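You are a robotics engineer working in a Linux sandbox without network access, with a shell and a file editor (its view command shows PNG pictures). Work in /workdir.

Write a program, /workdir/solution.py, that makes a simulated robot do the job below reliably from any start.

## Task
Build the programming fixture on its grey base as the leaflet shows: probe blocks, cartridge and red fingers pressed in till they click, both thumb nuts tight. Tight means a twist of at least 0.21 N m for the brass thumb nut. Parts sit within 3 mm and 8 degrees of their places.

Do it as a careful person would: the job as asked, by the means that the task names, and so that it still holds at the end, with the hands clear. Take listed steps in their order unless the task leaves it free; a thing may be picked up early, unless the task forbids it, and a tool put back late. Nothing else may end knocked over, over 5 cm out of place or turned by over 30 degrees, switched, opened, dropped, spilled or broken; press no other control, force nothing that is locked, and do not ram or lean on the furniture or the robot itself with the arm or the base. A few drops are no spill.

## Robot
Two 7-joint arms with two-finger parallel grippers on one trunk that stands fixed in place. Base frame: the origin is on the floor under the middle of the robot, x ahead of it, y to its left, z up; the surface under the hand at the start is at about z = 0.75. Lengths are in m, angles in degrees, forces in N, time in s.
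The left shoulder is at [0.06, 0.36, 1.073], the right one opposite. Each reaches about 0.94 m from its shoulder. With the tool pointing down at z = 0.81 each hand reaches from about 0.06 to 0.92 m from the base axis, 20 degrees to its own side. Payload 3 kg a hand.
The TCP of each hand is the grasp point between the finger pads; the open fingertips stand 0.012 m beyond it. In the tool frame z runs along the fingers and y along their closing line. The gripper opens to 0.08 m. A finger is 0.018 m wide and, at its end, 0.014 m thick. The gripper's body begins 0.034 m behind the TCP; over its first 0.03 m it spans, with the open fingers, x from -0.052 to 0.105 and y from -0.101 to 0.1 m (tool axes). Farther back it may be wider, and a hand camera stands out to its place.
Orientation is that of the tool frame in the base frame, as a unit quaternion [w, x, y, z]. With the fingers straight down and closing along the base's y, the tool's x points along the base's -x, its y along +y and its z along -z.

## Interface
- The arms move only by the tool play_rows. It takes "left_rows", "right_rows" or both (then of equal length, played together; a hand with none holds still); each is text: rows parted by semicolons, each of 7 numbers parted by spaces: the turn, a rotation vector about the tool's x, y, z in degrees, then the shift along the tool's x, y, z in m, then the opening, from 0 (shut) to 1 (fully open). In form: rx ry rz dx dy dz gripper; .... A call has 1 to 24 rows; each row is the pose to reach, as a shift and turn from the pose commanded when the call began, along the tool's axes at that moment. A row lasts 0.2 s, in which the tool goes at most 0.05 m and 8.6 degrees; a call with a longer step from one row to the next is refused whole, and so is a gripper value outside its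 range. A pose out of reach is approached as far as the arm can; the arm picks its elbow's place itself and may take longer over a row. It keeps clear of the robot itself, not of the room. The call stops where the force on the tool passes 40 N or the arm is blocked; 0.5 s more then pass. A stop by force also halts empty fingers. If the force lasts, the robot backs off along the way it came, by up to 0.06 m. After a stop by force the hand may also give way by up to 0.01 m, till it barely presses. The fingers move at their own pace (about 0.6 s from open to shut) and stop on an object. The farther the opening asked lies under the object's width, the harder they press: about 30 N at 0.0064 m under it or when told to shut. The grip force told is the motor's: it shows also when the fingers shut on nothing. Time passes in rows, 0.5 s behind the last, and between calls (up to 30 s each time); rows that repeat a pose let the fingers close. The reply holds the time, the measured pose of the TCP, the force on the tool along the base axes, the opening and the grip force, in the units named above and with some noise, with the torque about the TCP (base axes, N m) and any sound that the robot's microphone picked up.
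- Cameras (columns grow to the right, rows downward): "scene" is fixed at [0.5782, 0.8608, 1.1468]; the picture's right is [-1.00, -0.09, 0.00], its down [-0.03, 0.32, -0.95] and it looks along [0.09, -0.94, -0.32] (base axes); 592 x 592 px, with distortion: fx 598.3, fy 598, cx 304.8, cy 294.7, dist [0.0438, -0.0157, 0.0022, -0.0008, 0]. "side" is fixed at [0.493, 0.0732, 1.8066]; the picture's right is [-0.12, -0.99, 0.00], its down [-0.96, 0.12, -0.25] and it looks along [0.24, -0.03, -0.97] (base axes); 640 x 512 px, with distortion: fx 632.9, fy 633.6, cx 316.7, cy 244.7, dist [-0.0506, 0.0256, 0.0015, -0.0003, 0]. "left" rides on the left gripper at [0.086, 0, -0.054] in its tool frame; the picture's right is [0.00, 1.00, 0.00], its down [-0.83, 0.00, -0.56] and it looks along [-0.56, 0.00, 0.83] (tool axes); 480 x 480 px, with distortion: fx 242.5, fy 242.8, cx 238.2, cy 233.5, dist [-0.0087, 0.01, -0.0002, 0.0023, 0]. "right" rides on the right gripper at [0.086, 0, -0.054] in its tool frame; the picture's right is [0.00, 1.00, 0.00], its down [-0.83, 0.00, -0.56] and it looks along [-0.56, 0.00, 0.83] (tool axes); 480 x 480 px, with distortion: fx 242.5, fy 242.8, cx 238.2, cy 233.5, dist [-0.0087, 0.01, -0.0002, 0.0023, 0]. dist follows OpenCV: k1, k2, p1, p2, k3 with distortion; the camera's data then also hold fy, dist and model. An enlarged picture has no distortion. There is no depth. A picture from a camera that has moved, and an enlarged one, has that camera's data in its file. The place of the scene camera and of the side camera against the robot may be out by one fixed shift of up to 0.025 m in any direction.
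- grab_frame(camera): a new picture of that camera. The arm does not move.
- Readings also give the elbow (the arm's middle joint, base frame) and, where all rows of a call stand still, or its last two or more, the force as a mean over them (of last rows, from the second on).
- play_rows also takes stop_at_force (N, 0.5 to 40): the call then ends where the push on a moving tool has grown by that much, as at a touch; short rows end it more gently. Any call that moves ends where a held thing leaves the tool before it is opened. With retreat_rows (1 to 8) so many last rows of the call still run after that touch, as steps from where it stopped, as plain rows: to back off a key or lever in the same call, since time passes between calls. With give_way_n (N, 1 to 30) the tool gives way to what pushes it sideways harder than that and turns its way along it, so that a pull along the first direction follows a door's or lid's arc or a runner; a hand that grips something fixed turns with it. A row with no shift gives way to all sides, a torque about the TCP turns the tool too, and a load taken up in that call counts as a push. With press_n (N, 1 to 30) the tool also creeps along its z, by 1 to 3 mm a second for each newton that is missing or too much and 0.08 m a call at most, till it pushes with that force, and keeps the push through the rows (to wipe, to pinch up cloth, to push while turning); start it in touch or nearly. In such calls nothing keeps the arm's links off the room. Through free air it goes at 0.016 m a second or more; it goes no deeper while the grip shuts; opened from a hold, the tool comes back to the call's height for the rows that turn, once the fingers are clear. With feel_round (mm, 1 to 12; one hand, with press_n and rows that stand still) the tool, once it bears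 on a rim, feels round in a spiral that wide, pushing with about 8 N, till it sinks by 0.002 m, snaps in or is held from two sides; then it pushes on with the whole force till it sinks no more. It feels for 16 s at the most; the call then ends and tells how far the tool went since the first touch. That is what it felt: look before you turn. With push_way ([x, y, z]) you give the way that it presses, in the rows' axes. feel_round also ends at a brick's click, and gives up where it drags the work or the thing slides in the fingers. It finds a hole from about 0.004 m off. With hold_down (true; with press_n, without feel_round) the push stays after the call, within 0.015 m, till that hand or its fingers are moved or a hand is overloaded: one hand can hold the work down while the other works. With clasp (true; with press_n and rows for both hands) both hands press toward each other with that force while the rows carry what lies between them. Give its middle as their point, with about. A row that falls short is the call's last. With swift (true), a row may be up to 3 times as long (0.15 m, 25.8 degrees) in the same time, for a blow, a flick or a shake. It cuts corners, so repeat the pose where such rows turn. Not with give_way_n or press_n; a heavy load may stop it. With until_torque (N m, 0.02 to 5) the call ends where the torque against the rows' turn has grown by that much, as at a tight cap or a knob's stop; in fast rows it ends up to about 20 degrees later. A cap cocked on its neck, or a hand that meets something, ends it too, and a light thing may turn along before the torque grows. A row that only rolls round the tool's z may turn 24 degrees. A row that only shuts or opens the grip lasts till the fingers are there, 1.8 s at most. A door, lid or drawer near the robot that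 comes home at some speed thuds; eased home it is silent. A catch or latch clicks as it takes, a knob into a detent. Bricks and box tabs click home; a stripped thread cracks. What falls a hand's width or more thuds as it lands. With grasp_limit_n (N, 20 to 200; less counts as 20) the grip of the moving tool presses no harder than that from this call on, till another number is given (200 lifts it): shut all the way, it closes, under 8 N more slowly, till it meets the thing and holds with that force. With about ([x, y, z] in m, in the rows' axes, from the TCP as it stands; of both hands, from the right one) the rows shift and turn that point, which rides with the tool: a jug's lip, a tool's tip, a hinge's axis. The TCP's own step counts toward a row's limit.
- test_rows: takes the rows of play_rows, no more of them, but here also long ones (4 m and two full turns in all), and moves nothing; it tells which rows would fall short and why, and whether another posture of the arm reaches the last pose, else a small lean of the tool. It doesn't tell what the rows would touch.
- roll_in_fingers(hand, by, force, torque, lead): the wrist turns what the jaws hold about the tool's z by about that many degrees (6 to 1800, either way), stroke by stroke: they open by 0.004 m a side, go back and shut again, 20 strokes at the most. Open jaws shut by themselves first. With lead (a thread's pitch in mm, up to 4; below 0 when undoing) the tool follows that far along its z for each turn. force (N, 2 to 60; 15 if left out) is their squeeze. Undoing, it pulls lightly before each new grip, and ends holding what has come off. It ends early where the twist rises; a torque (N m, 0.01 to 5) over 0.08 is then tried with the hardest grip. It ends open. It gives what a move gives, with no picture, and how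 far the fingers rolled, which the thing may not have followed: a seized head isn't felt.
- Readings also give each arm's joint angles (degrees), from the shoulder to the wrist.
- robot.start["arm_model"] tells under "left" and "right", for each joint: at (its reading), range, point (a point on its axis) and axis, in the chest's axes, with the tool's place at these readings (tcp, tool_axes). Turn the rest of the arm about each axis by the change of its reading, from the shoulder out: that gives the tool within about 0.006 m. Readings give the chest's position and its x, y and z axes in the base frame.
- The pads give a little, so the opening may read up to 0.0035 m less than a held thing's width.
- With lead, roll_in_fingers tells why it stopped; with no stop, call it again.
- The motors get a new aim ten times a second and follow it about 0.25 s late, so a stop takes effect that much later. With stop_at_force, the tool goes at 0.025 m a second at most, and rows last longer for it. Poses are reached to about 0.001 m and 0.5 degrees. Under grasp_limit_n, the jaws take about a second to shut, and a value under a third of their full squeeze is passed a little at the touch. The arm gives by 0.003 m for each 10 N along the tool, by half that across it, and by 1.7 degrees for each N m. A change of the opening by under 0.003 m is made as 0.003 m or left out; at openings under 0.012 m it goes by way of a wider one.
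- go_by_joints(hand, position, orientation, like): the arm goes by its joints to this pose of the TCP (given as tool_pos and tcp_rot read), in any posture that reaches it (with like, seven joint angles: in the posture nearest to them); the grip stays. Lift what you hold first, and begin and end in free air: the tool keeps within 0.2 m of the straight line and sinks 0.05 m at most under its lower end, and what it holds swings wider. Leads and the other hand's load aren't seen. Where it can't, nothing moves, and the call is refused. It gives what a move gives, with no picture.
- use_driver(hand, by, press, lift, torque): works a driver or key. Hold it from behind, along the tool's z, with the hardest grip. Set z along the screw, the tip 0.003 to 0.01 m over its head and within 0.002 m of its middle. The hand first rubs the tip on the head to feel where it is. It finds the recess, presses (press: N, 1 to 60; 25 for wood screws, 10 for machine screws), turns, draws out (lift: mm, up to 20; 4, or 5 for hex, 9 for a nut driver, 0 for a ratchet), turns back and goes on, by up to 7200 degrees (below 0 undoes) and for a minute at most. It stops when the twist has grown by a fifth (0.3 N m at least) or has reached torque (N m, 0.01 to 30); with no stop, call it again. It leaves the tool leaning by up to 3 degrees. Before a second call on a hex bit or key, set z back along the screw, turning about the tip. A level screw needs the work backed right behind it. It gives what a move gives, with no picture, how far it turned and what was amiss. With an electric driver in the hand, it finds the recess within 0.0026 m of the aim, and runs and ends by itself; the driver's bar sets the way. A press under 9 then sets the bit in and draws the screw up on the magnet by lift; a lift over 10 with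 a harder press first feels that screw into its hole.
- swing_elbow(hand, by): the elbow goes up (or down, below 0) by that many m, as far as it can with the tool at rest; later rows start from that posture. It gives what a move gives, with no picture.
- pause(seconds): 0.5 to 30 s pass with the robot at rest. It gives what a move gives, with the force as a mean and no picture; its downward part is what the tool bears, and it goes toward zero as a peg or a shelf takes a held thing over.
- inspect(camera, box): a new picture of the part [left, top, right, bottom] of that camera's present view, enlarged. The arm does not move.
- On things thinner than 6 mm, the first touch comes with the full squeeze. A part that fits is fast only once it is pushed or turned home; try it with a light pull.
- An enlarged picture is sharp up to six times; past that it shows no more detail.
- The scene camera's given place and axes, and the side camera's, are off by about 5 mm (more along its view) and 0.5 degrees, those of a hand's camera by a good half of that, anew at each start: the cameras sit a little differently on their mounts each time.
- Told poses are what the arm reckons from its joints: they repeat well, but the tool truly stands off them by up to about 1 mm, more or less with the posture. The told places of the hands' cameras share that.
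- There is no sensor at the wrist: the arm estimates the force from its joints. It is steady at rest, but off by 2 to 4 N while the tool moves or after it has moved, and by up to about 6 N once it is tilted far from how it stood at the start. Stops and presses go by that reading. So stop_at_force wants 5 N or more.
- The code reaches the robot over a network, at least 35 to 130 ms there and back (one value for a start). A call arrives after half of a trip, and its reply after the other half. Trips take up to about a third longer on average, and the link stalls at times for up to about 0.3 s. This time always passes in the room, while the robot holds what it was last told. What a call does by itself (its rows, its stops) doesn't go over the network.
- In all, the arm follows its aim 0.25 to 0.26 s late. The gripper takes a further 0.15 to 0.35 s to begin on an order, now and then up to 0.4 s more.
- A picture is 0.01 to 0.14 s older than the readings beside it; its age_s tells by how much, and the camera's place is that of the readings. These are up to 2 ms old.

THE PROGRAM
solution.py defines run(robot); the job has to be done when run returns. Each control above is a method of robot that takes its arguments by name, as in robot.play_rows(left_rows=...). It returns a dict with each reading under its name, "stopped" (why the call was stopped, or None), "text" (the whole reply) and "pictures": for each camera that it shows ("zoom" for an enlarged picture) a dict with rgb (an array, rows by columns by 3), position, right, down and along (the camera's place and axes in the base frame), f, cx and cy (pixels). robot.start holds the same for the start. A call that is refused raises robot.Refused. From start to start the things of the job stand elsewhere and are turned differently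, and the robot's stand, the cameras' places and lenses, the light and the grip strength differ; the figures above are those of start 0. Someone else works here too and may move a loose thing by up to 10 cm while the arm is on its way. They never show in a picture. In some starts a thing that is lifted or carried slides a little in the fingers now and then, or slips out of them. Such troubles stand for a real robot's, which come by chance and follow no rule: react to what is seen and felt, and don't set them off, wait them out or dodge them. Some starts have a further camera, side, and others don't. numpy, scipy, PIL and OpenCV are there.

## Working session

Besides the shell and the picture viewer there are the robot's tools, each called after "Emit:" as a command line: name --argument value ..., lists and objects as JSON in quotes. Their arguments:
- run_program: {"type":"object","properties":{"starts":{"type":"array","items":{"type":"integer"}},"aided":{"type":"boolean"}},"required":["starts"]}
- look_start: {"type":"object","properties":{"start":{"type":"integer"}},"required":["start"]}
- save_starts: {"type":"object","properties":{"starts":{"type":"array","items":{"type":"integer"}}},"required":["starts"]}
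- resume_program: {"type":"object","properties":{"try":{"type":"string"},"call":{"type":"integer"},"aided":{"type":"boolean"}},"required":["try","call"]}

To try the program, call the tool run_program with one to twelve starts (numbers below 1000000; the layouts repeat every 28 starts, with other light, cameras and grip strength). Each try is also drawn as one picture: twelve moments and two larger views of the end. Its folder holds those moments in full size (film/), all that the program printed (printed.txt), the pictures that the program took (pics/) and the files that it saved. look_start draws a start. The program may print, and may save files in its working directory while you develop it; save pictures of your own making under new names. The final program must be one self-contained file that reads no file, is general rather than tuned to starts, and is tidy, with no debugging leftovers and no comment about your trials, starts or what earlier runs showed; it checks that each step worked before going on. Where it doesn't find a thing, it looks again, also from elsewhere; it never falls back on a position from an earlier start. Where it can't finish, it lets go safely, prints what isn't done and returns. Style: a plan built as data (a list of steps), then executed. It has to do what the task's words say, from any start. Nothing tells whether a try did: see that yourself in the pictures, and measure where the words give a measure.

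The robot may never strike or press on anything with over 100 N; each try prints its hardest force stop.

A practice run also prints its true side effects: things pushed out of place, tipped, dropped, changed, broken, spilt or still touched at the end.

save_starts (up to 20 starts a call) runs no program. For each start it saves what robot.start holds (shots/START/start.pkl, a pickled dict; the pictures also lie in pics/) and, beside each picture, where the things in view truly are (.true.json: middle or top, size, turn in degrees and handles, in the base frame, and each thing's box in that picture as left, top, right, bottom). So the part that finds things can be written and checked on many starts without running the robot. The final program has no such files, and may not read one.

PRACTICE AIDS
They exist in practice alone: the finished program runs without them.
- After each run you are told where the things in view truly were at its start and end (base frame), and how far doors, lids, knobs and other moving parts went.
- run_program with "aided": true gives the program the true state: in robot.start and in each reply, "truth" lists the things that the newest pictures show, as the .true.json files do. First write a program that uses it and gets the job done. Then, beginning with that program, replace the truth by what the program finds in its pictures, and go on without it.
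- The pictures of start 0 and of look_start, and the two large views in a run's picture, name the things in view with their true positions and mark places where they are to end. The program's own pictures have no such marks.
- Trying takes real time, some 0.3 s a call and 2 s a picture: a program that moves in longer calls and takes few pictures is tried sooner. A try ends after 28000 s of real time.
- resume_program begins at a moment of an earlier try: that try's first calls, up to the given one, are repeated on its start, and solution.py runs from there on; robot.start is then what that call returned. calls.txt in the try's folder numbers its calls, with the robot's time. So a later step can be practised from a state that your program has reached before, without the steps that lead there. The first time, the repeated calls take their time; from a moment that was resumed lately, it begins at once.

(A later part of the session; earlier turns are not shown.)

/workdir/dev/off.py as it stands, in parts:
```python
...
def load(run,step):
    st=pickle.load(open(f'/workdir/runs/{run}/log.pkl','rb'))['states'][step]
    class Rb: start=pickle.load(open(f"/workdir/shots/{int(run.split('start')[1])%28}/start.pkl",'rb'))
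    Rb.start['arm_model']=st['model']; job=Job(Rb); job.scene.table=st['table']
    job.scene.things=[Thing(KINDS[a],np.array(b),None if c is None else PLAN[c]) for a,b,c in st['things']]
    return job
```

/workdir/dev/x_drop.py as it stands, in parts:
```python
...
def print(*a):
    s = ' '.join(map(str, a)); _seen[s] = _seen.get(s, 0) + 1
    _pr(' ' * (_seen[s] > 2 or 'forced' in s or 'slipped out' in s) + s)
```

```bash
cd /workdir; cat src/e_scene.py src/f_grips.py
```

```text
# ---------------------------------------------------------------- what stands where

WORK_AREA = np.array([(0.46, -0.62), (0.98, 0.62)])
LEAFLET_X = 0.88    # what seems to lie on the table beyond this is printed on the leaflet
ON_PLANE = (0.01, 0.01, 10, 10, 10, 0.01)
NEAR_PLANE = (0.05, 0.05, 10, 5, 5, 1)
ANYHOW = (12, 12, 12, 10, 10, 10)
PATCHES = sorted((np.array((x, y, 0)) * 0.05 for x in range(-3, 4) for y in range(-3, 4)), key=norm)[:29]


def in_work_area(points):
    return ((points[..., :2] > WORK_AREA[0]) & (points[..., :2] < WORK_AREA[1])).all(axis=-1)


def colour_mask(rgb, white, colour):
    hsv = cv2.cvtColor((rgb / white).astype(np.float32), cv2.COLOR_RGB2HSV)
    hsv[..., 0] = wrap(hsv[..., 0] - 120) + 120
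    low, high = np.transpose(colour)
    return ((hsv >= low) & (hsv <= high)).all(axis=-1)


def silhouette(view, thing):
    mask = np.zeros(view.rgb.shape[:2], np.uint8)
    for solid in thing.kind.shape.solids:
        pixels = view.project(apply(thing.frame, solid.corners)).round().astype(np.int32)
        cv2.fillConvexPoly(mask, cv2.convexHull(pixels), 1)
    return mask > 0


def contact_pixels(view, height):
    """The 24 gold contacts in the order of CONTACTS, or None unless all of them show."""
    gold = ndimage.gaussian_filter(view.rgb[..., 0] - view.rgb[..., 2], 0.6)
    gold -= np.median(gold)
    labels, count = ndimage.label(gold > np.maximum(35, 0.55 * ndimage.maximum_filter(gold, 9)))
    areas = np.bincount(labels.ravel())
    kept = [label for label in range(1, count + 1) if 8 < areas[label] < 500]
    if len(kept) < 24:
        return None
    pixels = np.array(ndimage.center_of_mass(gold.clip(min=0), ndimage.maximum_filter(labels, 3), kept))[:, ::-1]
    points = view.on_plane(pixels, height * UP)
    linked = np.linalg.matrix_power(norm(points[:, None] - points) < 5.5 * MM, 16)
    strips = [np.flatnonzero(row) for row in np.unique(linked, axis=0) if row.sum() == 8]
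    if len(strips) != 3:
        return None
    strips.sort(key=lambda strip: norm(np.ptp(points[strip], axis=0)))
    along = points @ np.cross(points[strips[2]].mean(axis=0) - points[np.ravel(strips)].mean(axis=0), UP)
    order = [group[np.argsort(along[group])] for group in (np.ravel(strips[:2]), strips[2])]
    return pixels[np.concatenate(order)]


@dataclass
class Sighting:
    """A view of the base's contacts, with the arm's readings."""
    view: View
    pixels: np.ndarray
    told: np.ndarray
    joints: np.ndarray

    def misses(self, tool, mount, base):
        local = apply(inverse(tool @ mount) @ base, CONTACTS)
        return (self.view.centre + self.view.focal * local[:, :2] / local[:, 2:] - self.pixels).ravel()

    def weights(self, base):
        """Weighs the misses, allowing for the pixels' noise and for the slight play of the whole hand."""
        plays = [pose(play[:3], turn(*play[3:])) for play in np.eye(7, 6, -1) * np.repeat([0.12 * MM, 0.02], 3)]
        misses = np.array([self.misses(self.told @ play, TOLD_MOUNT, base) for play in plays])
        slopes = misses[1:] - misses[0]
        return np.linalg.inv(np.linalg.cholesky(slopes.T @ slopes + 0.01 * np.eye(self.pixels.size)))


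def solve_arm(arm, sightings, table):
    """The camera's true mount, the joints' errors and the base's pose; None if the sightings disagree."""
    seen = sightings[0].view.on_plane(sightings[0].pixels, (table + CONTACTS[0, 2]) * UP)
    guess = pose((*seen[:16, :2].mean(axis=0), table), turn(z=np.degrees(np.arctan2(*(seen[15] - seen[0])[1::-1]))))
    weighed = [(sighting, sighting.weights(guess)) for sighting in sightings]
    spread = np.repeat([4 * MM, 0.3, 0.25, 50 * MM, 10], [3, 3, 7, 3, 1])

    def unpack(values):
        shift, swing, errors, place, (yaw,) = np.split(values * spread, [3, 6, 13, 16])
        return TOLD_MOUNT @ pose(shift, turn(*swing)), errors, guess @ pose(place, turn(z=yaw))

    def misses(values):
        mount, errors, base = unpack(values)
        return np.array([weights @ sighting.misses(arm.corrected(sighting.told, sighting.joints, errors), mount, base)
                         for sighting, weights in weighed])

    while len(weighed) >= 8:
        values = least_squares(lambda values: np.r_[values, misses(values).ravel()], np.zeros(17), max_nfev=6).x
        scatter = misses(values).std(axis=1)
        if scatter.max() < min(2.2 * np.median(scatter), 6):
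            return unpack(values)
        del weighed[scatter.argmax()]
    return None


class Scene:
    """The things found so far."""

    def __init__(self):
        self.table = 0.75
        self.things = []
        self.last_seen = None    # where a thing was before it went missing
        self.bumps = []          # where the fingers have met something unseen

    def all(self, kind):
        return [thing for thing in self.things if thing.kind is kind]

    def missing(self, kinds=KINDS):
        return [kind for kind in kinds if len(self.all(kind)) < kind.count]

    def forget(self, thing):
        self.last_seen = np.array((*thing.middle[:2], self.table + 0.03))
        self.things = [other for other in self.things if other is not thing]

    def cloud(self, without=None):
        clouds = [apply(thing.frame, thing.kind.shape.cloud) for thing in self.things if thing is not without]
        return np.vstack([np.zeros((0, 3)), *clouds, *self.bumps])

    def look_at(self, arm, thing, margin, points=None):
        """An enlarged view of a thing that knows what else is in the way."""
        view = arm.look_at(apply(thing.frame, thing.kind.shape.corners) if points is None else points, margin)
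        if arm.load:
            arm.load.frame = arm.tool @ arm.held
        view.blockers += [(other.frame, other.kind.shape.bulk, (0.5 if other is arm.load else -0.7) * MM)
                          for other in self.things if other is not thing
                          and norm(other.middle - thing.middle) < 0.06 + other.kind.shape.size.max() / 2
                          + thing.kind.shape.size.max() / 2]
        return view

    def floor_under(self, kind, point):
        """The height at which a thing of this kind would stand at a point."""
        floors = [self.table]
        for thing in self.things:
            if kind.widths and not thing.kind.small and thing.covers(point):
                top = thing.kind.shape.solids[0].corners[:, 2].max()
                floors.append(thing.frame[2, 3] + (RAIL_HEIGHT if thing.kind is TRAY and not kind.small else top))
        return max(floors)

    def white(self, view):
        """The table's colour in a wide view."""
        pixels = np.mgrid[0:view.size[0]:8, 0:int(0.6 * view.size[1]):8].reshape(2, -1).T
        pixels = pixels[in_work_area(view.on_plane(pixels.astype(float), self.table * UP))]
        colours = view.rgb[pixels[:, 1], pixels[:, 0]]
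        return np.median(colours[colours.min(axis=1) >= np.median(colours.min(axis=1))], axis=0)

    def spots(self, view, white, kind):
        """Places in a wide view where a thing of this kind may be, the likeliest first."""
        if kind.colour:
            mask = colour_mask(view.rgb, white, kind.colour)
            if not kind.widths:
                mask = ndimage.binary_fill_holes(ndimage.binary_opening(mask, iterations=kind is BASE and 3 or 1))
        else:
            blue = colour_mask(view.rgb, white, BLUE)
            mask = ndimage.binary_closing(blue, iterations=10) & ~blue
        for thing in self.things:
            if thing.kind.widths or not kind.widths:
                mask &= ~ndimage.binary_dilation(silhouette(view, thing), iterations=2)
        groups = ndimage.binary_closing(mask, iterations=25) | mask if kind is TRAY else mask
        labels, count = ndimage.label(groups)
        found = []
        for label in np.flatnonzero(np.bincount(labels.ravel())[1:] >= 8) + 1:
            pixels = np.argwhere(labels == label)[:, ::-1].astype(float)
            lift = kind.shape.solids[0].corners[:, 2].mean() - kind.shank * MM
            point = view.on_plane(pixels.mean(axis=0), (self.table + 0.03 + lift) * UP)[0]
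            floor = self.floor_under(kind, point)
            point = view.on_plane(pixels, (floor + lift) * UP)
            point = np.r_[cv2.minAreaRect(point[:, :2].astype(np.float32))[0], point[0, 2]]
            corners = point + kind.shape.solids[0].corners - kind.shape.solids[0].corners.mean(axis=0)
            ratio = len(pixels) / cv2.contourArea(cv2.convexHull(view.project(corners).astype(np.float32)))
            if 0.25 < ratio < 2.2 and view.shows(point[None])[0]:
                found.append((abs(np.log(ratio)), point - lift * UP))
        return [point for _, point in sorted(found, key=lambda entry: entry[0])][:kind.count + 3]

    def candidates(self, view, white, kind):
        """Where to look for a thing more closely: each a point on the floor and a radius round it."""
        if kind is PIN:
            holes = [(rack, (x, 0, 30)) for rack in self.all(RACK) for x in RACK_HOLES]
            holes += [(plate, (*hole, 6)) for plate in self.all(PLATE) if plate.step for hole in PIN_HOLES]
            points = [apply(holder.frame, MM * np.array(hole)) for holder, hole in holes]
        else:
            points = self.spots(view, white, kind)
        places = [(point, 0.008 + kind.shape.size.max() / 10) for point in points]
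        if self.last_seen is not None and kind in (PIN, WHITE_SLEEVE, BLACK_SLEEVE):
            places += [(np.array((*point[:2], self.floor_under(kind, point))), 0.032)
                       for point in self.last_seen + PATCHES]
        return [(point, radius) for point, radius in places if view.shows(point[None] + 5 * MM * UP)[0]]

    def possible(self, thing):
        """Whether a thing may be where it seems: in the work area, and neither in print nor inside another."""
        point = thing.middle
        if thing.kind.widths:
            printed = point[0] > LEAFLET_X and self.floor_under(thing.kind, point) == self.table
            if printed or any(other.kind.small and norm(other.middle - point) < 0.011 for other in self.things):
                return False
        return in_work_area(point)

    def identify(self, arm, thing, point, radius):
        """Fits a thing to an enlarged view of a place, and returns the share of its edges that agree."""
        kind, shape = thing.kind, thing.kind.shape
        view = self.look_at(arm, thing, 1.25 * radius)
        yaws = np.arange(0, max(kind.period, 1), 6 if kind.small else 2) - kind.period / 2
        guess = match(view, shape, [thing.frame @ pose(axes=turn(z=yaw)) for yaw in yaws], radius)
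        thing.frame, share = fit([view], shape, guess, ON_PLANE, reaches=(9, 6, 4, 3))
        if self.last_seen is not None:
            thing.doubt = view
            if share < 0.93:
                guess = match(view, shape, [kind.resting(axes, point) for axes in kind.tumbles()], radius)
                frame, fallen = fit([view], shape, guess, ANYHOW, reaches=(14, 9, 6, 4, 3))
                if fallen > share + 0.05:
                    thing.frame, share = frame, fallen
        return share

    def survey(self, arm, kinds=KINDS):
        """Looks for the things that are still missing, from where the arm is. Returns the doubtful ones."""
        wide = arm.look()
        white, doubtful = self.white(wide), []
        for kind in self.missing(kinds):
            for point, radius in self.candidates(wide, white, kind):
                thing = Thing(kind, pose(point - kind.shank * MM * UP, turn(z=-90)))
                if not self.missing([kind]) or radius < 0.03 and not self.possible(thing):
                    continue
                share = self.identify(arm, thing, point, radius)
                if share > 0.55 and self.possible(thing):
                    if not thing.doubt:
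                        self.things.append(thing)
                        continue
                    doubtful.append((share, thing))
                    if sum(share > 0.85 for share, _ in doubtful) >= kind.count - len(self.all(kind)):
                        break
        return [thing for _, thing in sorted(doubtful, key=lambda entry: -entry[0])][:5]

    def verify(self, arm, thing):
        """Adds a doubtful thing if a view from elsewhere bears it out."""
        shape, first = thing.kind.shape, thing.middle
        sight = first - thing.doubt.camera[:3, 3]
        guesses = [pose(sight * depth * MM / norm(sight)) @ thing.frame for depth in range(-36, 37, 4)]
        view = self.look_at(arm, thing, 3 * MM, [apply(guess, shape.corners) for guess in guesses[::18]])
        guess = match(view, shape, guesses, 3 * MM)
        second = apply(guess, shape.middle)
        guess = pose(triangulate([thing.doubt, view], [first, second]) - second) @ guess
        thing.frame, share = fit([thing.doubt, view], shape, guess, ANYHOW, reaches=(14, 9, 6, 4, 3))
        thing.frame, share = fit([thing.doubt, self.look_at(arm, thing, 6 * MM)], shape, thing.frame, ANYHOW)
        if tilt_of(thing.frame) < (4 if thing.kind.small else 0.7):
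            thing.frame = pose(thing.frame[:3, 3], turn(z=yaw_of(thing.frame)))
        if share > 0.62 and self.possible(thing):
            self.things.append(thing)

    def measure(self, arm, thing, radius, earlier=()):
        """Measures a thing anew from close by. Returns the views used, or None if it isn't there."""
        view = self.look_at(arm, thing, radius + 2 * MM)
        shape = thing.kind.shape
        frame, share = fit([view], shape, match(view, shape, [thing.frame], radius), ON_PLANE)
        views = [view]
        if earlier:
            middle = apply(frame, shape.middle)
            crossing = triangulate([earlier[-1], view], [thing.middle, middle])
            both, agreement = fit([*earlier, view], shape, pose(crossing - middle) @ frame, NEAR_PLANE)
            if agreement > max(share - 0.15, 0.6):
                frame, share, views = both, agreement, [*earlier, view]
        if share < 0.45:
            return None
        thing.frame = frame
        return views
# ---------------------------------------------------------------- choosing grips

SPARE = 7 * MM    # how much wider than a part the fingers open


@dataclass
class Transfer:
    """One arm's way to take a thing and set it down elsewhere."""
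    cost: float
    arm: Arm
    grasp: np.ndarray    # the tool's pose in the thing's frame
    width: float
    goal: np.ndarray     # the thing's pose at the end


def clearance(tool, opening, cloud, table):
    """The least distance from the hand to the points, the table and the leaflet behind the work."""
    fingertips = min(apply(tool, solid.corners)[:, 2].min() for solid in fingers_at(opening))
    if fingertips < table - MM:
        return 0.0
    local = apply(inverse(tool), cloud)
    beside = local[(cloud[:, 2] > fingertips - 0.8 * MM) & (norm(local) < 0.07)]
    corners = apply(tool, HAND_CORNERS)
    above = local[cloud[:, 2] > corners[:, 2].min() - 0.012]
    behind = max(tool[0, 3] + 0.04, 0.85) - (corners[:, 0] - 0.6 * (corners[:, 2] - table)).max()
    gaps = [solid.distance(beside) + 2 * MM for solid in fingers_at(opening)]
    gaps += [solid.distance(above) for solid in HAND]
    return np.concatenate([*gaps, [behind, corners[:, 2].min() - table]]).min()


def reachable(arm, tool, cloud, table):
    return arm.slack(tool) > 2 * MM and clearance(tool, arm.opening + SPARE, cloud, table) > 1.5 * MM


def pose_cost(arm, tool, width, cloud, table):
    """How awkward a tool pose is; infinite where it is out of reach or hits something."""
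    slack = arm.slack(tool)
    if slack < 6 * MM:
        return np.inf
    gap = clearance(tool, width + SPARE, cloud, table)
    if gap < 1.6 * MM:
        return np.inf
    twist = arm.split(tool)[1] - arm.bearing(tool[:3, 3])
    sight = apply(tool, np.linspace(TOLD_MOUNT[:3, 3], (0.03, 0, -0.01), 12))
    blocked = norm(cloud[cloud[:, 2] > sight[-1, 2] - 0.012, None] - sight).min(initial=1) < 0.012
    cramped = (max(10 - gap / MM, 0) / 3) ** 2 + 40 * (gap < 3 * MM)
    return (max(25 - slack / MM, 0) / 9) ** 2 + cramped + (twist / 90) ** 2 + 2 * blocked


def grasp_pose(yaw, lean, offset, fingertips):
    """The tool's pose in an upright part's frame, with the pads' lower halves on its axis."""
    axes = tool_axes(yaw, lean)
    position = turn(z=yaw) @ (offset * MM, 0, 0) - 7 * MM * axes[:, 2]
    position[2] = MM * (fingertips - 12 * axes[2, 2] + 8 * abs(axes[2, 0]))
    return pose(position, axes)


def sides_of(kind):
    """The yaws in a part's frame from which it can be taken, grouped by its width between the fingers."""
    if kind.period:
        return [([90 * index + yaw for yaw in (0, 180)], width * MM) for index, width in enumerate(kind.widths)]
    return [(range(0, 360, 10), kind.widths[0] * MM)]


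def near(cloud, point, kind):
    return cloud[norm(cloud[:, :2] - point[:2]) < 0.14 + max(kind.offsets) * MM]


def best_transfer(arm, kind, start, goal, cloud, table, upright=False, height=0.0):
    """The least awkward transfer between two poses, let go at a height over the second."""
    clouds = [near(cloud, frame[:3, 3], kind) for frame in (start, goal)]
    best = Transfer(np.inf, arm, None, 0.0, goal)
    depths = sorted({kind.fingertips, max(kind.fingertips, 1)})
    for lean in [0] if upright else sorted(range(-32, 33, 4), key=abs):
        for (yaws, width), offset, fingertips in itertools.product(sides_of(kind), kind.offsets, depths):
            cost = (lean / 16) ** 2 + (offset / 40) ** 2 + 2 * (fingertips - kind.fingertips)
            if cost > best.cost:
                continue
            grasps = [grasp_pose(yaw, lean, offset, fingertips) for yaw in yaws]
            taking = [pose_cost(arm, start @ grasp, width, clouds[0], table) for grasp in grasps]
            if cost + min(taking) > best.cost:
                continue
            setting = [pose_cost(arm, raised(goal @ grasp, height), width, clouds[1], table) for grasp in grasps]
            cost += min(taking) + min(setting)
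            if cost < best.cost:
                grasp = grasps[np.argmin(taking)]
                best = Transfer(cost, arm, grasp, width, goal @ grasps[np.argmin(setting)] @ inverse(grasp))
    return best


def tumbled_grasps(thing):
    """Ways to take a fallen thing: their cost, the grasp, the width, and how the thing is set down.

    A thing that is only carried to a better place may be taken askew, off centre or shallow.
    """
    kind, up, corners = thing.kind, thing.frame[2, :3], thing.kind.shape.corners
    centre = kind.shape.solids[0].corners.mean(axis=0)
    yaws = range(0, 360, 180 // len(kind.widths)) if kind.period else np.degrees(np.arctan2(up[1], up[0])) + (0, 180)
    makeshifts = list(itertools.product(range(-90, 91, 15), (0, -6, 6), (0, 0.25, 0.42, 0.52)))
    for quarters, yaw, lean in itertools.product((0, 1, -1, 2), yaws, range(-48, 49, 6)):
        square = tool_axes(yaw, lean + 90 * quarters)
        attitude = tool_axes(180 * (quarters < 0), lean) @ square.T
        for skew, offset, shallow in makeshifts if quarters and up @ attitude[2] > 0.85 else [(0, 0, 0)]:
            axes = turn(*skew * up) @ square
            if up @ axes[:, 2] > -0.63 or abs(up @ axes[:, 1]) > 0.45:
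                continue
            pad = centre + offset * MM * np.cross(up, axes[:, 1])
            for way, margin in ((up, 0.9 * MM + shallow * np.ptp(corners @ up)),
                                (attitude[2], (0.9 if quarters else 1.4 + kind.shank / 2) * MM)):
                lowest = pad @ way - 9 * MM * abs(way @ axes[:, ::2]).sum()
                pad = pad + way * max((corners @ way).min() + margin - lowest, 0)
            if (offset or shallow) and abs((centre + 1.5 * MM * up - pad) @ axes).max() > 9 * MM:
                continue
            cost = 30 * abs(quarters) + (lean / 30) ** 2 + abs(skew) / 8 + abs(offset) / 2 + 40 * shallow
            yield cost, pose(pad - 3 * MM * axes[:, 2], axes), np.ptp(corners @ axes[:, 1]), attitude


def best_righting(arms, thing, ledges, spots, cloud, table):
    """The least awkward transfer that stands a fallen thing up, or else lays it ready for that.

    The hand turns a thing by a quarter from leaning back to leaning forward. Leaning forward
    dips its camera under the thing's foot, which is why that end of the turn is on a ledge.
    """
    kind, yaws = thing.kind, range(0, 360, 20)

    def readiest(places, lean):
        return min(itertools.product(places, yaws), key=lambda option: pose_cost(
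            arms[0], pose(option[0] + 0.016 * UP, tool_axes(option[1], lean)),
            max(kind.widths) * MM, near(cloud, option[0], kind), table))

    standing = list(itertools.product(ledges if kind.shank else ledges + spots[:6], yaws))
    lying = [readiest(spots, -48)] + ([readiest(ledges, 42)] if tilt_of(thing.frame) > 135 else [])
    best = Transfer(np.inf, arms[0], None, 0.0, thing.frame)
    around, grasps = near(cloud, thing.middle, kind), sorted(tumbled_grasps(thing), key=lambda option: option[0])
    for (cost, grasp, width, attitude), arm in itertools.product(grasps, arms):
        if cost < best.cost:
            cost += pose_cost(arm, thing.frame @ grasp, width, around, table)
        upright = tilt_of(attitude) < 1
        for place, yaw in (standing if upright else lying) if cost < best.cost else []:
            goal = kind.resting(turn(z=yaw) @ attitude, place)
            tool = raised(goal @ grasp, kind.shank / 2 * MM * upright)
            total = cost + pose_cost(arm, tool, width, near(cloud, place, kind), table)
            if total < best.cost:
                best = Transfer(total, arm, grasp, width, goal)
    return best
```

```bash
cd /workdir; cat src/g_job.py
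```

```text
# ---------------------------------------------------------------- the job

LOOKOUTS = (("right", 0.68, -0.16, 1.0, 0, -5), ("left", 0.70, 0.32, 1.0, 0, -8), ("right", 0.60, -0.28, 0.96, 0, 5),
            ("left", 0.60, 0.10, 1.0, 0, 0), ("right", 0.72, -0.30, 0.96, 50, 0), ("left", 0.72, 0.38, 0.96, -50, 0))
STANCES = ((0, 70, 18, 0.13), (0, 20, 18, 0.13), (0, -30, 18, 0.13), (0, -80, 18, 0.13), (0, -130, 18, 0.13),
           (0, -50, 14, 0.2), (0, 0, 33, 0.17), (0, 0, 12, 0.11), (60, -70, 30, 0.16), (-60, 0, 30, 0.14),
           (-60, -90, 30, 0.16), (0, -90, 45, 0.2), (0, -120, 30, 0.12), (0, -30, 12, 0.11))
NUDGES = [np.zeros(3)] + [turn(z=137.5 * k) @ ((0.35 + 0.08 * k) * MM, 0, 0) for k in range(1, 13)]
FIXED = (0.02,) * 6
ON_POSTS = (0.003, 0.003, 1, 1, 1, 0.003)
ROCKING = (5, 0.01, 0.5, 1, 1, 0.5)
IN_GRIP = (0.5, 5, 0.5, 2, 0.5, 2)
ATTEMPTS = 9
TORQUE = 0.3
PITCH = 1.25 * MM


class Job:
    def __init__(self, robot):
        self.robot = robot
        self.arms = {side: Arm(robot, side) for side in ("right", "left")}
        self.scene = Scene()
        self.busy = None
        self.holes = []    # the parts taken from the rack, as they stood there

    # ---- moving about

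    def park(self, arm):
        self.travel(arm, pose(arm.shoulder + (0.38, 0.10 * arm.outward, -0.07), tool_axes(0)))

    def withdraw(self):
        for arm in self.arms.values():
            self.park(arm)

    def use(self, arm):
        """Gives an arm the table to itself."""
        if self.busy not in (None, arm):
            self.park(self.busy)
        self.busy = arm
        return arm

    def travel(self, arm, goal):
        """Goes to a pose by a level way that passes over everything."""
        start = arm.tool
        if norm((goal - start)[:2, 3]) < 4 * MM and norm(rotvec(goal[:3, :3].T @ start[:3, :3])) < 4:
            return arm.move(goal, 0.015)
        cloud = self.scene.cloud(arm.load)
        line = np.linspace(start[:2, 3], goal[:2, 3], 20)
        aside = norm(cloud[:, None, :2] - line).min(axis=1)
        hanging = [(fingers_at(FULL_OPENING)[0].corners, 0.06), (HAND_CORNERS, 0.13)]
        if arm.load:
            corners = apply(arm.held, arm.load.kind.shape.corners)
            hanging.append((corners, norm(corners).max() + 0.015))
        level = max(cloud[aside < radius, 2].max(initial=self.scene.table) - (corners @ end[2, :3]).min() + 0.012
                    for corners, radius in hanging for end in (start, goal))
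        if start[2, 3] < level - 3 * MM:
            arm.move(raised(start, level - start[2, 3]), 0.02)
        arm.move(raised(goal, max(level - goal[2, 3], 0)))
        if goal[2, 3] < level:
            arm.move(goal, 0.015)

    # ---- looking

    def overlooks(self, point):
        """Arms and poses from which to look down at a point from several sides."""
        point, cloud, stands = np.array((*point[:2], self.scene.table + 0.03)), self.scene.cloud(), []
        arm = min(self.arms.values(), key=lambda arm: norm(arm.shoulder - point) - 0.06 * (arm is self.busy))
        for roll in (0, 100, -70):
            for lean in range(0, 50, 5):
                axes = tool_axes(arm.bearing(point), lean)
                tool = pose(point - 0.12 * axes[:, 2], axes @ turn(z=roll * arm.outward))
                if arm.slack(tool) > 0.012 and clearance(tool, FULL_OPENING, cloud, self.scene.table) > 0.01:
                    stands.append((arm, tool))
                    break
        return stands

    def take_stand(self, arm, tool):
        self.use(arm).grip = 1.0
        self.travel(arm, tool)
        arm.wait()
        return arm

    def search(self, kinds):
        """Looks for what is missing: round where a thing was last seen, then all over the table."""
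        scene = self.scene
        stands = [(self.arms[side], pose((x, y, z), tool_axes(yaw, lean))) for side, x, y, z, yaw, lean in LOOKOUTS]
        if scene.last_seen is not None and scene.missing(kinds):
            stands = self.overlooks(scene.last_seen) + stands
        for stand in stands:
            if not scene.missing(kinds):
                return
            for thing in scene.survey(self.take_stand(*stand), kinds):
                eye, others = thing.doubt.camera[:3, 3], self.overlooks(thing.middle)
                if others and scene.missing([thing.kind]):
                    other = max(others, key=lambda other: norm(apply(other[1], TOLD_MOUNT[:3, 3]) - eye))
                    scene.verify(self.take_stand(*other), thing)

    def calibrate(self, arm):
        """Finds the errors of the arm's camera and joints, and the base, from all round its contacts."""
        contacts = apply(self.scene.all(BASE)[0].frame, np.vstack([CONTACTS, CONTACTS * (1, -1, 1)]))
        sightings = []
        for side, roll, lean, distance in STANCES:
            point = contacts.mean(axis=0)
            axes = tool_axes(arm.bearing(point) - side * arm.outward, lean)
            arm.move(pose(point - distance * axes[:, 2], axes @ turn(z=-roll * arm.outward)))
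            arm.wait()
            view = arm.look_at(contacts, 0.013)
            pixels = contact_pixels(view, contacts[0, 2])
            if pixels is not None:
                sightings.append(Sighting(view, pixels, arm.told, arm.joints))
                contacts = view.on_plane(pixels, contacts[0])
        solution = sightings and solve_arm(arm, sightings, self.scene.table)
        if not solution:
            raise Trouble("the base's contacts are not to be seen clearly")
        arm.mount, arm.joint_errors, base = solution
        return base

    def prepare(self):
        self.withdraw()
        self.search([BASE])
        if self.scene.missing([BASE]):
            raise Trouble("the grey base is not to be found")
        frames = [self.calibrate(self.use(arm)) for arm in self.arms.values()]
        for arm, frame in zip(self.arms.values(), frames):
            arm.anchor = frames[0] @ inverse(frame)
            arm.wait()
        self.scene.all(BASE)[0].frame, self.scene.table = frames[0], frames[0][2, 3]
        self.search(KINDS)

    def seat(self, step):
        return self.scene.all(step.onto)[0].frame @ pose(np.array(step.place) * MM)

    def check_load(self, arm):
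        """Makes sure that the part is still in the fingers, and notes where it has slid to."""
        thing, shape = arm.load, arm.load.kind.shape
        thing.frame = arm.tool @ arm.held
        if arm.opening < min(thing.kind.widths) * MM - 5 * MM:
            arm.load = None
            self.scene.forget(thing)
            raise Trouble(f"the {thing.kind.name} slipped out of the fingers")
        view = self.scene.look_at(arm, thing, 10 * MM)
        _, unmoved = fit([view], shape, thing.frame, FIXED, reaches=(3,))
        fits = [fit([view], shape, thing.frame, IN_GRIP, pivot=arm.tool, reaches=(14, 9, 6, 4, 3))]
        if fits[0][1] < 0.85:
            guesses = [arm.tool @ pose(axes=turn(y=pitch)) @ arm.held for pitch in range(-45, 46, 3)]
            guess = match(view, shape, guesses, 8 * MM, np.cross(arm.tool[:3, 1], UP))
            fits.append(fit([view], shape, guess, IN_GRIP, pivot=arm.tool, reaches=(14, 9, 6, 4, 3)))
        frame, share = max(fits, key=lambda result: result[1])
        if share > max(unmoved + 0.15, 0.5) or not thing.kind.period and share > max(unmoved - 0.02, 0.9):
            thing.frame, arm.held = frame, inverse(arm.tool) @ frame

    # ---- taking and setting down

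    def pick(self, thing, transfer):
        arm, kind = self.use(transfer.arm), thing.kind
        arm.grip = (transfer.width + SPARE) / FULL_OPENING
        fingertips = apply(thing.frame @ transfer.grasp, fingers_at(0)[0].corners)[:, 2].min()
        over = apply(thing.frame, kind.shape.corners)[:, 2].max() - fingertips
        self.travel(arm, raised(thing.frame @ transfer.grasp, over + 0.035))
        views = []
        for height in (over + 4 * MM, 1 * MM, 0):
            arm.wait()
            views = self.scene.measure(arm, thing, 5 * MM if not views else 2 * MM, views)
            if not views:
                self.scene.forget(thing)
                raise Trouble(f"the {kind.name} is no longer where it was")
            tool = thing.frame @ transfer.grasp
            if height and arm.glide(raised(tool, height), 5 * MM, stop_at_force=9) and (arm.tool - tool)[2, 3] > 3 * MM:
                tips = [(0, side * (arm.opening / 2 + 7 * MM), 11 * MM) for side in (-1, 1)]
                self.scene.bumps.append(apply(arm.tool, tips))
                self.scene.forget(thing)
                raise Trouble(f"the fingers met something on their way to the {kind.name}")
        arm.settle(thing.frame @ transfer.grasp, tolerance=0.45 * MM)
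        if any(rack.covers(thing.middle) for rack in self.scene.all(RACK)) and tilt_of(thing.frame) < 1:
            self.holes.append(Thing(kind, thing.frame))
        arm.set_opening(0)
        least = transfer.width if tilt_of(thing.frame) < 40 else min(kind.widths) * MM
        if not least - 4 * MM < arm.opening < transfer.width + 2 * MM:
            arm.set_opening(arm.opening + SPARE)
            self.scene.forget(thing)
            raise Trouble(f"the fingers missed the {kind.name}")
        self.scene.measure(arm, thing, MM)
        arm.load, arm.held = thing, inverse(arm.tool) @ thing.frame
        if arm.glide(raised(arm.tool, (kind.shank + 8) * MM), 4 * MM, stop_at_force=20):
            self.release(arm, thing.frame)
            raise Trouble(f"the {kind.name} is stuck")
        self.check_load(arm)

    def hover(self, arm, goal, height):
        """Carries the part to a height over its goal."""
        self.travel(arm, raised(goal, height) @ inverse(arm.held))
        arm.wait()
        self.check_load(arm)

    def lower(self, arm, goal, rims, end):
        """Lowers the part past each rim to a height (mm) over its goal; where it catches, tries beside."""
        half = arm.load.kind.shape.size[0] / 2 if arm.load.kind.period else 0
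        ends = np.unique([(-half, 0, 0), (half, 0, 0)], axis=0)
        stages = MM * np.array([*np.add(rims, 2.5), end - 0.5])
        for top, bottom in zip(stages, stages[1:]):
            for nudge in NUDGES:
                aim = pose(nudge + top * UP) @ goal @ inverse(arm.held)
                if not reachable(arm, raised(aim, bottom - top), self.scene.cloud(arm.load), self.scene.table):
                    raise Trouble(f"the {arm.load.kind.name} has turned too far in the fingers")
                arm.settle(aim, apply(arm.held, ends), 0.2 * MM + half / 600)
                arm.glide(raised(arm.tool, aim[2, 3] - arm.tool[2, 3] + bottom - top), 1.2 * MM, stop_at_force=7)
                self.check_load(arm)
                height = (apply(arm.load.frame, ends) - apply(goal, ends))[:, 2].max()
                print("   height", round(height / MM, 1), "of", round(bottom / MM, 1), "nudge", nudge / MM, "off", (arm.load.frame - goal)[:2, 3] / MM)
                if height < bottom + 2.2 * MM:
                    break
                arm.move(raised(arm.tool, 2 * MM))
            else:
                raise Trouble(f"the {arm.load.kind.name} does not go down into its place")

    def release(self, arm, frame):
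        arm.set_opening(arm.opening + SPARE)
        arm.load.frame, arm.load = frame, None
        arm.move(raised(arm.tool, 0.045), 0.01)
        arm.wait()

    def set_down(self, arm, goal):
        shank = arm.load.kind.shank * (tilt_of(goal) < 10)
        self.hover(arm, goal, (shank + 13) * MM)
        self.lower(arm, goal, (shank + 1,), shank / 2)
        thing = arm.load
        self.release(arm, goal)
        if tilt_of(goal) > 10:
            self.scene.forget(thing)

    # ---- fitting

    def aim(self, arm, step, goal):
        """The step's place as the arm sees it from close by, with the part turned as in the goal."""
        if step.onto is not BASE:
            holder = self.scene.all(step.onto)[0]
            self.travel(arm, raised(goal, (step.rims[0] + 50) * MM) @ inverse(arm.held))
            arm.wait()
            view = self.scene.look_at(arm, holder, 0.06, goal[:3, 3] + step.rims[0] * MM * UP)
            guess = match(view, holder.kind.shape, [holder.frame], 2 * MM)
            frame, share = fit([view], holder.kind.shape, guess, ON_POSTS, reaches=(14, 9, 6, 4, 3))
            if share < 0.5:
                raise Trouble(f"the {holder.kind.name} is not in its place")
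            holder.frame = frame
        seat = self.seat(step)
        spin = yaw_of(goal) - yaw_of(seat)
        return seat @ pose(axes=turn(z=spin - wrap(spin, step.kind.period) if step.kind.period else spin))

    def enter(self, arm, step, goal):
        self.hover(arm, goal, (step.rims[0] + 12) * MM)
        self.lower(arm, goal, step.rims, step.end)

    def lies_level(self, arm, plate):
        """Whether the plate, which rocks on its sleeves, is not being pushed down on one side."""
        view = self.scene.look_at(arm, plate, 6 * MM)
        guesses = [plate.frame @ turned_about(np.array([0, -9 * MM * np.sign(angle), 0]), turn(x=angle))
                   for angle in (0, -4, 4, -9, 9)]
        fits = [fit([view], plate.kind.shape, guess, ROCKING, pivot=plate.frame) for guess in guesses]
        print("   tilt", round(tilt_of(max(fits, key=lambda result: result[1])[0]), 2))
        if tilt_of(max(fits, key=lambda result: result[1])[0]) > 1.5:
            return False
        plate.frame, _ = fit([view], plate.kind.shape, plate.frame, ON_POSTS)
        return True

    def ease_in(self, arm, step, goal):
        """Lowers a pin in its hole till its head all but touches the plate."""
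        plate = self.scene.all(step.onto)[0]
        for nudge in NUDGES:
            if self.lies_level(arm, plate):
                hole, pin = self.seat(step)[:3, 3], arm.tool @ arm.held
                sight = pin[:3, 3] - apply(arm.tool, arm.mount[:3, 3])
                pin[:3, 3] += sight * ((hole - pin[:3, 3])[:2] @ sight[:2]) / (sight[:2] @ sight[:2])
                print("   along sight", (pin - arm.tool @ arm.held)[:3, 3] / MM, "off", (pin[:3, 3] - hole) / MM)
                arm.held = inverse(arm.tool) @ pin
                for gap in (2 * MM, 0.45 * MM):
                    tool = pose(hole + gap * UP, goal[:3, :3]) @ inverse(arm.held)
                    arm.settle(tool, [arm.held[:3, 3]], 0.2 * MM + gap / 8)
                arm.wait()
                print("   ends", ((arm.tool @ arm.held)[:3, 3] - hole) / MM)
                if self.lies_level(arm, plate):
                    return
            arm.move(raised(arm.tool, 10 * MM), MM)
            self.enter(arm, step, pose(nudge) @ self.aim(arm, step, goal))
        raise Trouble(f"the {arm.load.kind.name} does not find its hole")

    def press(self, arm):
        """Presses the part in till it clicks, and eases off. The push leans inward, since the arm gives outward."""
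        for force in (27, 30, 30):
            way = turn(z=arm.bearing(arm.tool[:3, 3])) @ (-0.27, 0, -0.96)
            for push in (force, 5):
                arm.play([np.eye(4)] * 10, press_n=push, push_way=(way @ arm.tool[:3, :3]).tolist())
            if arm.clicked:
                return
            arm.set_opening(arm.opening + SPARE)
            arm.set_opening(0)
        raise Trouble(f"the {arm.load.kind.name} does not click in")

    def screw(self, arm, goal):
        """Runs the nut down its post, stroke by stroke, till three short strokes have met the full twist."""
        opening, lowest = arm.opening + SPARE + 2 * MM, goal[2, 3] + arm.held[2, 3]
        height, stops = arm.tool[2, 3], 0
        for _ in range(24):
            arm.set_opening(opening)
            start = pose((*goal[:2, 3], height), tool_axes(arm.bearing(goal[:3, 3]) - 40 * arm.outward + 120))
            arm.move(start)
            arm.settle(start, tolerance=0.5 * MM)
            arm.set_opening(0)
            angle = 60 if stops else 240
            sink = min(PITCH * angle / 360, height - lowest)
            rows = [pose((0, 0, share * sink), turn(z=share * angle)) for share in np.linspace(0, 1, 13)[1:]]
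            stopped = arm.play(rows, until_torque=TORQUE if stops else TORQUE + 0.1)["stopped"]
            height -= sink
            stops += "torque" in str(stopped) and height < lowest + MM
            if stops > 3:
                return True
        return False

    def sits(self, arm, thing):
        """Whether a part is seen where it should be."""
        shape, view = thing.kind.shape, self.scene.look_at(arm, thing, 6 * MM)
        frame, share = fit([view], shape, match(view, shape, [thing.frame], 2 * MM), (0.1, 0.1, 1, 1, 1, 0.3))
        print("   sits", round(share, 2), round(apart(shape, frame, thing.frame) / MM, 2))
        return share > 0.45 and apart(shape, frame, thing.frame) < 2.6 * MM

    def confirm(self, arm, step, thing):
        """Looks whether the part sits in its place; if not, notes where it hangs or that it is lost."""
        if self.sits(arm, thing) or step.finish == "press" and arm.clicked:
            return
        goal, shape = thing.frame, thing.kind.shape
        heights = np.arange(0, step.rims[0] + 2, 2) * MM
        view = self.scene.look_at(arm, thing, 6 * MM, apply(goal, shape.corners) + heights[[0, -1], None, None] * UP)
        guess = match(view, shape, [raised(goal, height) for height in heights], 2 * MM)
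        thing.frame, share = fit([view], shape, guess, (3, 3, 1, 1, 1, 3), reaches=(14, 9, 6, 4, 3))
        if share < 0.5:
            self.scene.forget(thing)
        raise Trouble(f"the {thing.kind.name} does not sit in its place")

    def review_pins(self):
        """Looks from above whether the pins are still in: a jolt of the plate can throw them out."""
        pins, arm = [pin for pin in self.scene.all(PIN) if pin.step], self.busy
        if pins:
            position = self.scene.all(BASE)[0].frame[:3, 3] + (0, 0.05 * arm.outward, 0.17)
            self.take_stand(arm, pose(position, tool_axes(-90 * arm.outward)))
        for pin in pins:
            if not self.sits(arm, pin):
                print(f"a {pin.kind.name} has left its hole")
                self.scene.forget(pin)

    def insert(self, arm, step, goal):
        thing, arm.clicked = arm.load, False
        goal = self.aim(arm, step, goal)
        self.enter(arm, step, goal)
        if step.finish == "press":
            self.press(arm)
        if step.finish == "ease":
            self.ease_in(arm, step, goal)
        tight = step.finish != "screw" or self.screw(arm, goal)
        self.release(arm, goal)
        self.confirm(arm, step, thing)
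        if step.finish == "press" and not arm.clicked:
            raise Trouble(f"the {thing.kind.name} has popped out again")
        if not tight:
            raise Trouble(f"the {thing.kind.name} does not get tight")
        thing.step = step

    def free_spots(self, cloud, ys, height=0.0):
        """Points in rows along the base's front, the one with the most room round it first."""
        base = self.scene.all(BASE)[0].frame
        spots = apply(base, [(x, y, height) for x in np.arange(-0.06, 0.09 if height else 0.3, 0.02) for y in ys])
        above = cloud[cloud[:, 2] > spots[0, 2] + 2 * MM]
        return sorted(spots, key=lambda spot: norm(spot - base[:3, 3]) / 20 - min(norm((above - spot)[:, :2]).min(), 0.06))

    def ways(self, step, thing):
        """The series of transfers that would bring a part to its place, by way of the table if need be."""
        kind, cloud, table = step.kind, self.scene.cloud(thing), self.scene.table
        last = functools.partial(best_transfer, kind=kind, goal=self.seat(step), cloud=cloud, table=table,
                                 upright=step.finish == "screw", height=step.end * MM * (step.finish == "slide"))
        ways = [[last(arm, start=thing.frame)] for arm in self.arms.values()]
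        if kind.small and not kind.shank:
            spot = pose(self.free_spots(cloud, (-0.13, -0.15, -0.17))[0], self.seat(step)[:3, :3])
            ways += [[best_transfer(giver, kind, thing.frame, spot, cloud, table), last(taker, start=spot)]
                     for giver, taker in itertools.product(self.arms.values(), repeat=2)]
        return ways

    def righting(self, thing):
        """The next transfer toward standing a fallen part up: in the rack or on the base's front edge."""
        cloud = self.scene.cloud(thing)
        ledges = self.free_spots(cloud, (-0.055,), 0.03)[:3]
        if thing.kind.shank:
            ledges = [hole.frame[:3, 3] for hole in self.holes if hole.kind is thing.kind and self.scene.possible(hole)]
        spots = self.free_spots(cloud, (-0.17, -0.2))
        return best_righting(list(self.arms.values()), thing, ledges, spots, cloud, self.scene.table)

    def route(self, step, loose):
        """The loose part that suits a step best, its next transfer, and whether that ends in its place."""
        base, options = self.scene.all(BASE)[0], []
        for thing in loose:
            ways = self.ways(step, thing) if tilt_of(thing.frame) < 40 else []
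            found = [(sum(transfer.cost + 3 for transfer in way), way[0], len(way) == 1) for way in ways]
            if not any(np.isfinite(cost) for cost, _, _ in found):
                transfer = self.righting(thing)
                found = [(transfer.cost + 10, transfer, False)]
            options += [(cost - 200 * base.covers(thing.middle), thing, *rest) for cost, *rest in found]
        cost, *choice = min(options, key=lambda option: option[0])
        if np.isinf(cost):
            self.scene.forget(choice[0])
            raise Trouble(f"no hand can bring the {step.kind.name} to its place")
        return choice

    def put_back(self, arm, origin):
        """Returns a part that is still in the fingers to where it was taken from."""
        try:
            arm.set_opening(0)
            self.check_load(arm)
            self.set_down(arm, origin)
        except Trouble as trouble:
            print(trouble)
            if arm.load:
                arm.glide(raised(arm.tool, -0.12), 3 * MM, stop_at_force=7)
                self.scene.forget(arm.load)
                self.release(arm, origin)

    def advance(self, step):
        """Finds a part for a step and brings it one transfer nearer to its place."""
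        self.search([step.kind])
        loose = [thing for thing in self.scene.all(step.kind) if not thing.step]
        if not loose:
            raise Trouble(f"no {step.kind.name} is to be found")
        for thing in loose:
            if step.finish not in ("press", "screw") and norm((thing.frame - self.seat(step))[:3, 3]) < 2 * MM:
                thing.step = step
                return
        thing, transfer, final = self.route(step, loose)
        origin = thing.frame
        try:
            self.pick(thing, transfer)
            if final:
                self.insert(transfer.arm, step, transfer.goal)
            else:
                self.set_down(transfer.arm, transfer.goal)
        finally:
            if transfer.arm.load:
                self.put_back(transfer.arm, origin)

    def undone(self):
        return [step for step in PLAN if not any(thing.step is step for thing in self.scene.things)]

    def carry_out(self, step):
        """Works at a step till it is done or has failed too often. Returns whether it is done."""
        self.scene.bumps = []
        for _ in range(ATTEMPTS):
            try:
                self.advance(step)
            except (Trouble, self.robot.Refused) as trouble:
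                print(trouble)
            if step not in self.undone():
                return True
        return False

    def build(self):
        """Takes the plan's steps in order, and goes back to one that has come undone."""
        given_up = []
        while steps := [step for step in self.undone() if step not in given_up]:
            if not self.carry_out(steps[0]):
                if steps[0].finish in ("slide", "seat"):
                    raise Trouble(f"the rest cannot be built without the {steps[0].kind.name}")
                given_up.append(steps[0])
            elif steps[0].kind in (PIN, BLACK_SLEEVE):
                self.review_pins()
        self.review_pins()


def run(robot):
    job = Job(robot)
    for stages in ((job.prepare, job.build), (job.withdraw,)):
        try:
            for stage in stages:
                stage()
        except (Trouble, robot.Refused) as trouble:
            print(trouble)
    for step in job.undone():
        print(f"not done: {step.kind.name} at {step.place} mm on the {step.onto.name}")
```

```bash
cd /workdir; cat dev/cj.sh; cat dev/x_drop.py; dev/cj.sh 043_start40 2120 2185 | cut -c1-260
```

```text
#!/bin/bash
# cj.sh RUN A B [pat]: calls with joints
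awk -v a=$2 -v b=$3 '{c=substr($1,2)+0} c>=a&&c<=b' /workdir/runs/$1/log.txt | grep -E "call " | sed -e 's/  */ /g' -e 's/\[ /[/g' -e 's/ \]/]/g' -e "s/'stop_at_force'/sf/" -e 's/call play //' -e 's/ t [0-9.]* / /' -e "s/'stops so far[^']*'//" -e 's/\.[0-9]*\([], ]\)/\1/g' -e 's/ o 0 / g/' | cut -c1-${W:-190} | grep -E "${4:-.}"

_D = dict(rng=None, left=None, steps=None); _E2 = 36; _NDROP = 5
_play = Arm.play
def _p(self, rows, **o):
    if self.load and _D['left'] is not None and norm(rows[-1][:3, 3]) > 0.005:
        if _D['left'] < len(rows):
            k = _D['left']; _D['left'] = None; rows = (list(rows) + [rows[-1]] * 2)[:k + 2]; g = min((self.opening + 0.008) / 0.08, 1)
            text = ";".join(" ".join(f"{v:.5f}" for v in (*rotvec(r[:3, :3]), *r[:3, 3], g if i >= k else 0)) for i, r in enumerate(rows))
            self.read(self.robot.play_rows(**{f"{self.side}_rows": text}))
            rep = dict(self.set_opening(0)); print('DROP', self.load.kind.name, (self.tool[:3, 3] * 1e3).round()); rep['stopped'] = 'forced'
            return rep
        _D['left'] -= len(rows)
    return _play(self, rows, **o)
Arm.play = _p
_co = Job.carry_out
def _c(self, step):
    if _D['rng'] is None:
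        _D['rng'] = np.random.default_rng(int(self.scene.table * 1e9)); _D['steps'] = set(_D['rng'].choice(17, _NDROP, replace=False).tolist())
    i = PLAN.index(step); _D['left'] = int(_D['rng'].integers(1, 19)) if i in _D['steps'] else None; _D['steps'].discard(i)
    return _co(self, step)
Job.carry_out = _c
_enter = Job.enter
def _bad(arm):
    arm.look(); t = _S['truth']; t = t['things'] if isinstance(t, dict) else t
    return sum('pin' in x['name'] and x['tilt'] > 20 for x in t)
def _e(self, arm, step, goal):
    _enter(self, arm, step, goal)
    if PLAN.index(step) != 11 or sum(bool(p.step) for p in self.scene.all(PIN)) < 4: return
    _D['left'] = None; T = goal @ inverse(arm.held); how = -0.2
    for n in range(_E2):
        if _bad(arm): print('E2 landing', n, how); break
        arm.set_opening(arm.opening + SPARE); arm.move(raised(arm.tool, 0.02), 0.01)
        b = _bad(arm); arm.move(T, 0.005); arm.settle(T); arm.set_opening(0)
        if b: print('E2 release', n, how); break
        arm.move(raised(arm.tool, 0.012), 0.003); arm.settle(raised(T, 0.012))
        if _bad(arm): print('E2 regrip', n); break
        how = (1.5, -0.2)[n % 2]
        arm.glide(raised(arm.tool, T[2, 3] + how * MM - arm.tool[2, 3]), 1.2 * MM, stop_at_force=7)
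    else: print('E2 none')
Job.enter = _e
_pr = print; _seen = {}
def print(*a):
    s = ' '.join(map(str, a)); _seen[s] = _seen.get(s, 0) + 1
    _pr(' ' * (_seen[s] > 2 or 'forced' in s or 'slipped out' in s) + s)
[2124] r 13 [599 -224 899] F [-0, 0, 1] g0 j4 120 j7 -60.2
[2128] r 15 [607 -216 808] F [-2, -0, 1] g0 j4 77 j7 1.5
[2131] r 7 {sf: 9} [606 -217 778] F [-2, -0, 2] g0 j4 76 j7 2.0
[2134] r 3 {sf: 9} [607 -217 765] F [-2, -1, 2] g0 j4 74 j7 1.8
[2137] r 1 {sf: 12} [607 -216 765] F [-2, -1, 2] g0 j4 74 j7 1.8
[2138] r 1 {sf: 12} [606 -217 766] F [-1, -0, 1] g0 j4 75 j7 2.3
[2139] r 3 [606 -217 766] F [-1, -0, 1] g45 j4 75 j7 2.3
[2141] r 5 {sf: 20} [606 -217 782] F [-2, -0, -0] g44 j4 76 j7 2.4
[2143] r 3 [606 -217 829] F [-2, -0, -0] g44 j4 77 j7 2.4
[2144] r 17 [821 -298 829] F [1, 1, 2] g45 j4 90 j7 62.8
[2145] r 2 [821 -298 812] F [2, 0, 1] g45 j4 89 j7 64.6
[2148] r 1 {sf: 12} [821 -298 804] F [2, 0, 3] g45 j4 89 j7 64.9
[2149] r 1 {sf: 12} [821 -299 804] F [2, 0, 2] g44 j4 89 j7 64.8
[2150] r 1 {sf: 12} [821 -299 803] F [2, 1, 2] g44 j4 89 j7 64.9
[2151] r 7 {sf: 7} [821 -299 795] F [1, 0, 3] g45 j4 88 j7 65.1
[2153] r 3 [821 -299 795] F [1, 0, 3] g0 j4 88 j7 65.1
[2154] r 5 [821 -299 840] F [2, 0, 1] g0 j4 91 j7 63.1
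[2156] r 5 [833 -299 838] F [-1, 0, 1] g0 j4 63 j7 26.9
[2159] r 7 {sf: 9} [833 -299 807] F [-0, 0, 3] g0 j4 61 j7 27.4
[2162] r 3 {sf: 9} [833 -298 795] F [-1, 0, 1] g0 j4 61 j7 23.2
[2165] r 1 {sf: 12} [834 -299 794] F [-0, 0, 1] g0 j4 60 j7 23.1
[2166] r 1 {sf: 12} [834 -299 794] F [-0, 0, 1] g0 j4 60 j7 23.1
[2167] r 1 {sf: 12} [833 -298 794] F [-0, 0, 1] g0 j4 61 j7 23.3
[2168] r 3 [833 -298 794] F [-0, 0, 1] g45 j4 61 j7 23.3
[2170] r 5 {sf: 20} [833 -298 810] F [0, 0, 0] g45 j4 62 j7 23.5
[2172] r 4 [833 -299 882] F [0, 0, 0] g44 j4 63 j7 23.4
[2173] r 10 [771 -68 883] F [-0, -0, 1] g44 j4 65 j7 54 ['right hand out of reach, approached as far as the arm can: row 8 (row 8: joint 1 at its end (1 is at the shoul']
[2174] r 6 [771 -67 882] F [-0, -0, 1] g44 j4 65 j7 55 ['right hand out of reach, approached as far as the arm can: row 1 (row 1: joint 1 at its end (1 is at the shoul']
[2177] r 3 [770 -66 881] F [-0, -0, 1] g45 j4 65 j7 55 ['right hand out of reach, approached as far as the arm can: row 1 (row 1: joint 1 at its end (1 is at the shoul']
[2178] r 7 [770 -65 881] F [0, -0, 1] g44 j4 65 j7 55 ['right hand out of reach, approached as far as the arm can: row 1 (row 1: joint 1 at its end (1 is at the shoul']
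[2181] r 3 {sf: 12} [769 -64 881] F [0, -0, 2] g44 j4 65 j7 55 ['right hand out of reach, approached as far as the arm can: row 1 (row 1: joint 1 at its end (1 is at the shoul']
[2182] r 3 {sf: 12} [769 -63 880] F [0, 0, 2] g45 j4 66 j7 56 ['right hand out of reach, approached as far as the arm can: row 1 (row 1: joint 1 at its end (1 is at the shoul']
[2183] r 3 {sf: 12} [769 -63 879] F [0, -0, 2] g44 j4 65 j7 56 ['right hand out of reach, approached as far as the arm can: row 1 (row 1: joint 1 at its end (1 is at the shoul']
[2184] r 3 {sf: 12} [768 -62 878] F [0, -0, 2] g44 j4 65 j7 56 ['right hand out of reach, approached as far as the arm can: row 1 (row 1: joint 1 at its end (1 is at the shoul']
[2185] r 3 {sf: 12} [768 -61 877] F [1, -0, 2] g44 j4 65 j7 56 ['right hand out of reach, approached as far as the arm can: row 1 (row 1: joint 1 at its end (1 is at the shoul']
```

```bash
cd /workdir; for r in runs/040_start* runs/043_start*; do echo $r $(grep -c "out of reach" $r/log.txt) $(grep -o "joint [0-9] at its end" $r/log.txt | sort | uniq -c | tr '\n' ' '); done; python3 - <<'E'
import pickle
s=pickle.load(open('shots/0/start.pkl','rb'))
print(s['arm_model']['right']['range'])
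E
```

```text
runs/040_start28 0
runs/040_start29 0
runs/040_start30 0
runs/040_start31 0
runs/040_start32 0
runs/040_start33 0
runs/040_start34 0
runs/040_start35 0
runs/040_start36 0
runs/040_start37 0
runs/043_start38 0
runs/043_start39 0
runs/043_start40 460 349 joint 1 at its end
runs/043_start41 0
runs/043_start42 2543 2541 joint 1 at its end
runs/043_start43 770 768 joint 1 at its end
runs/043_start44 137 124 joint 1 at its end
runs/043_start45 0
runs/043_start46 0
runs/043_start47 0
[[-164.0, 164.0], [-99.0, 99.0], [-164.0, 164.0], [6.0, 174.0], [-164.0, 164.0], [-33.0, 179.0], [-209.0, 119.0]]
```

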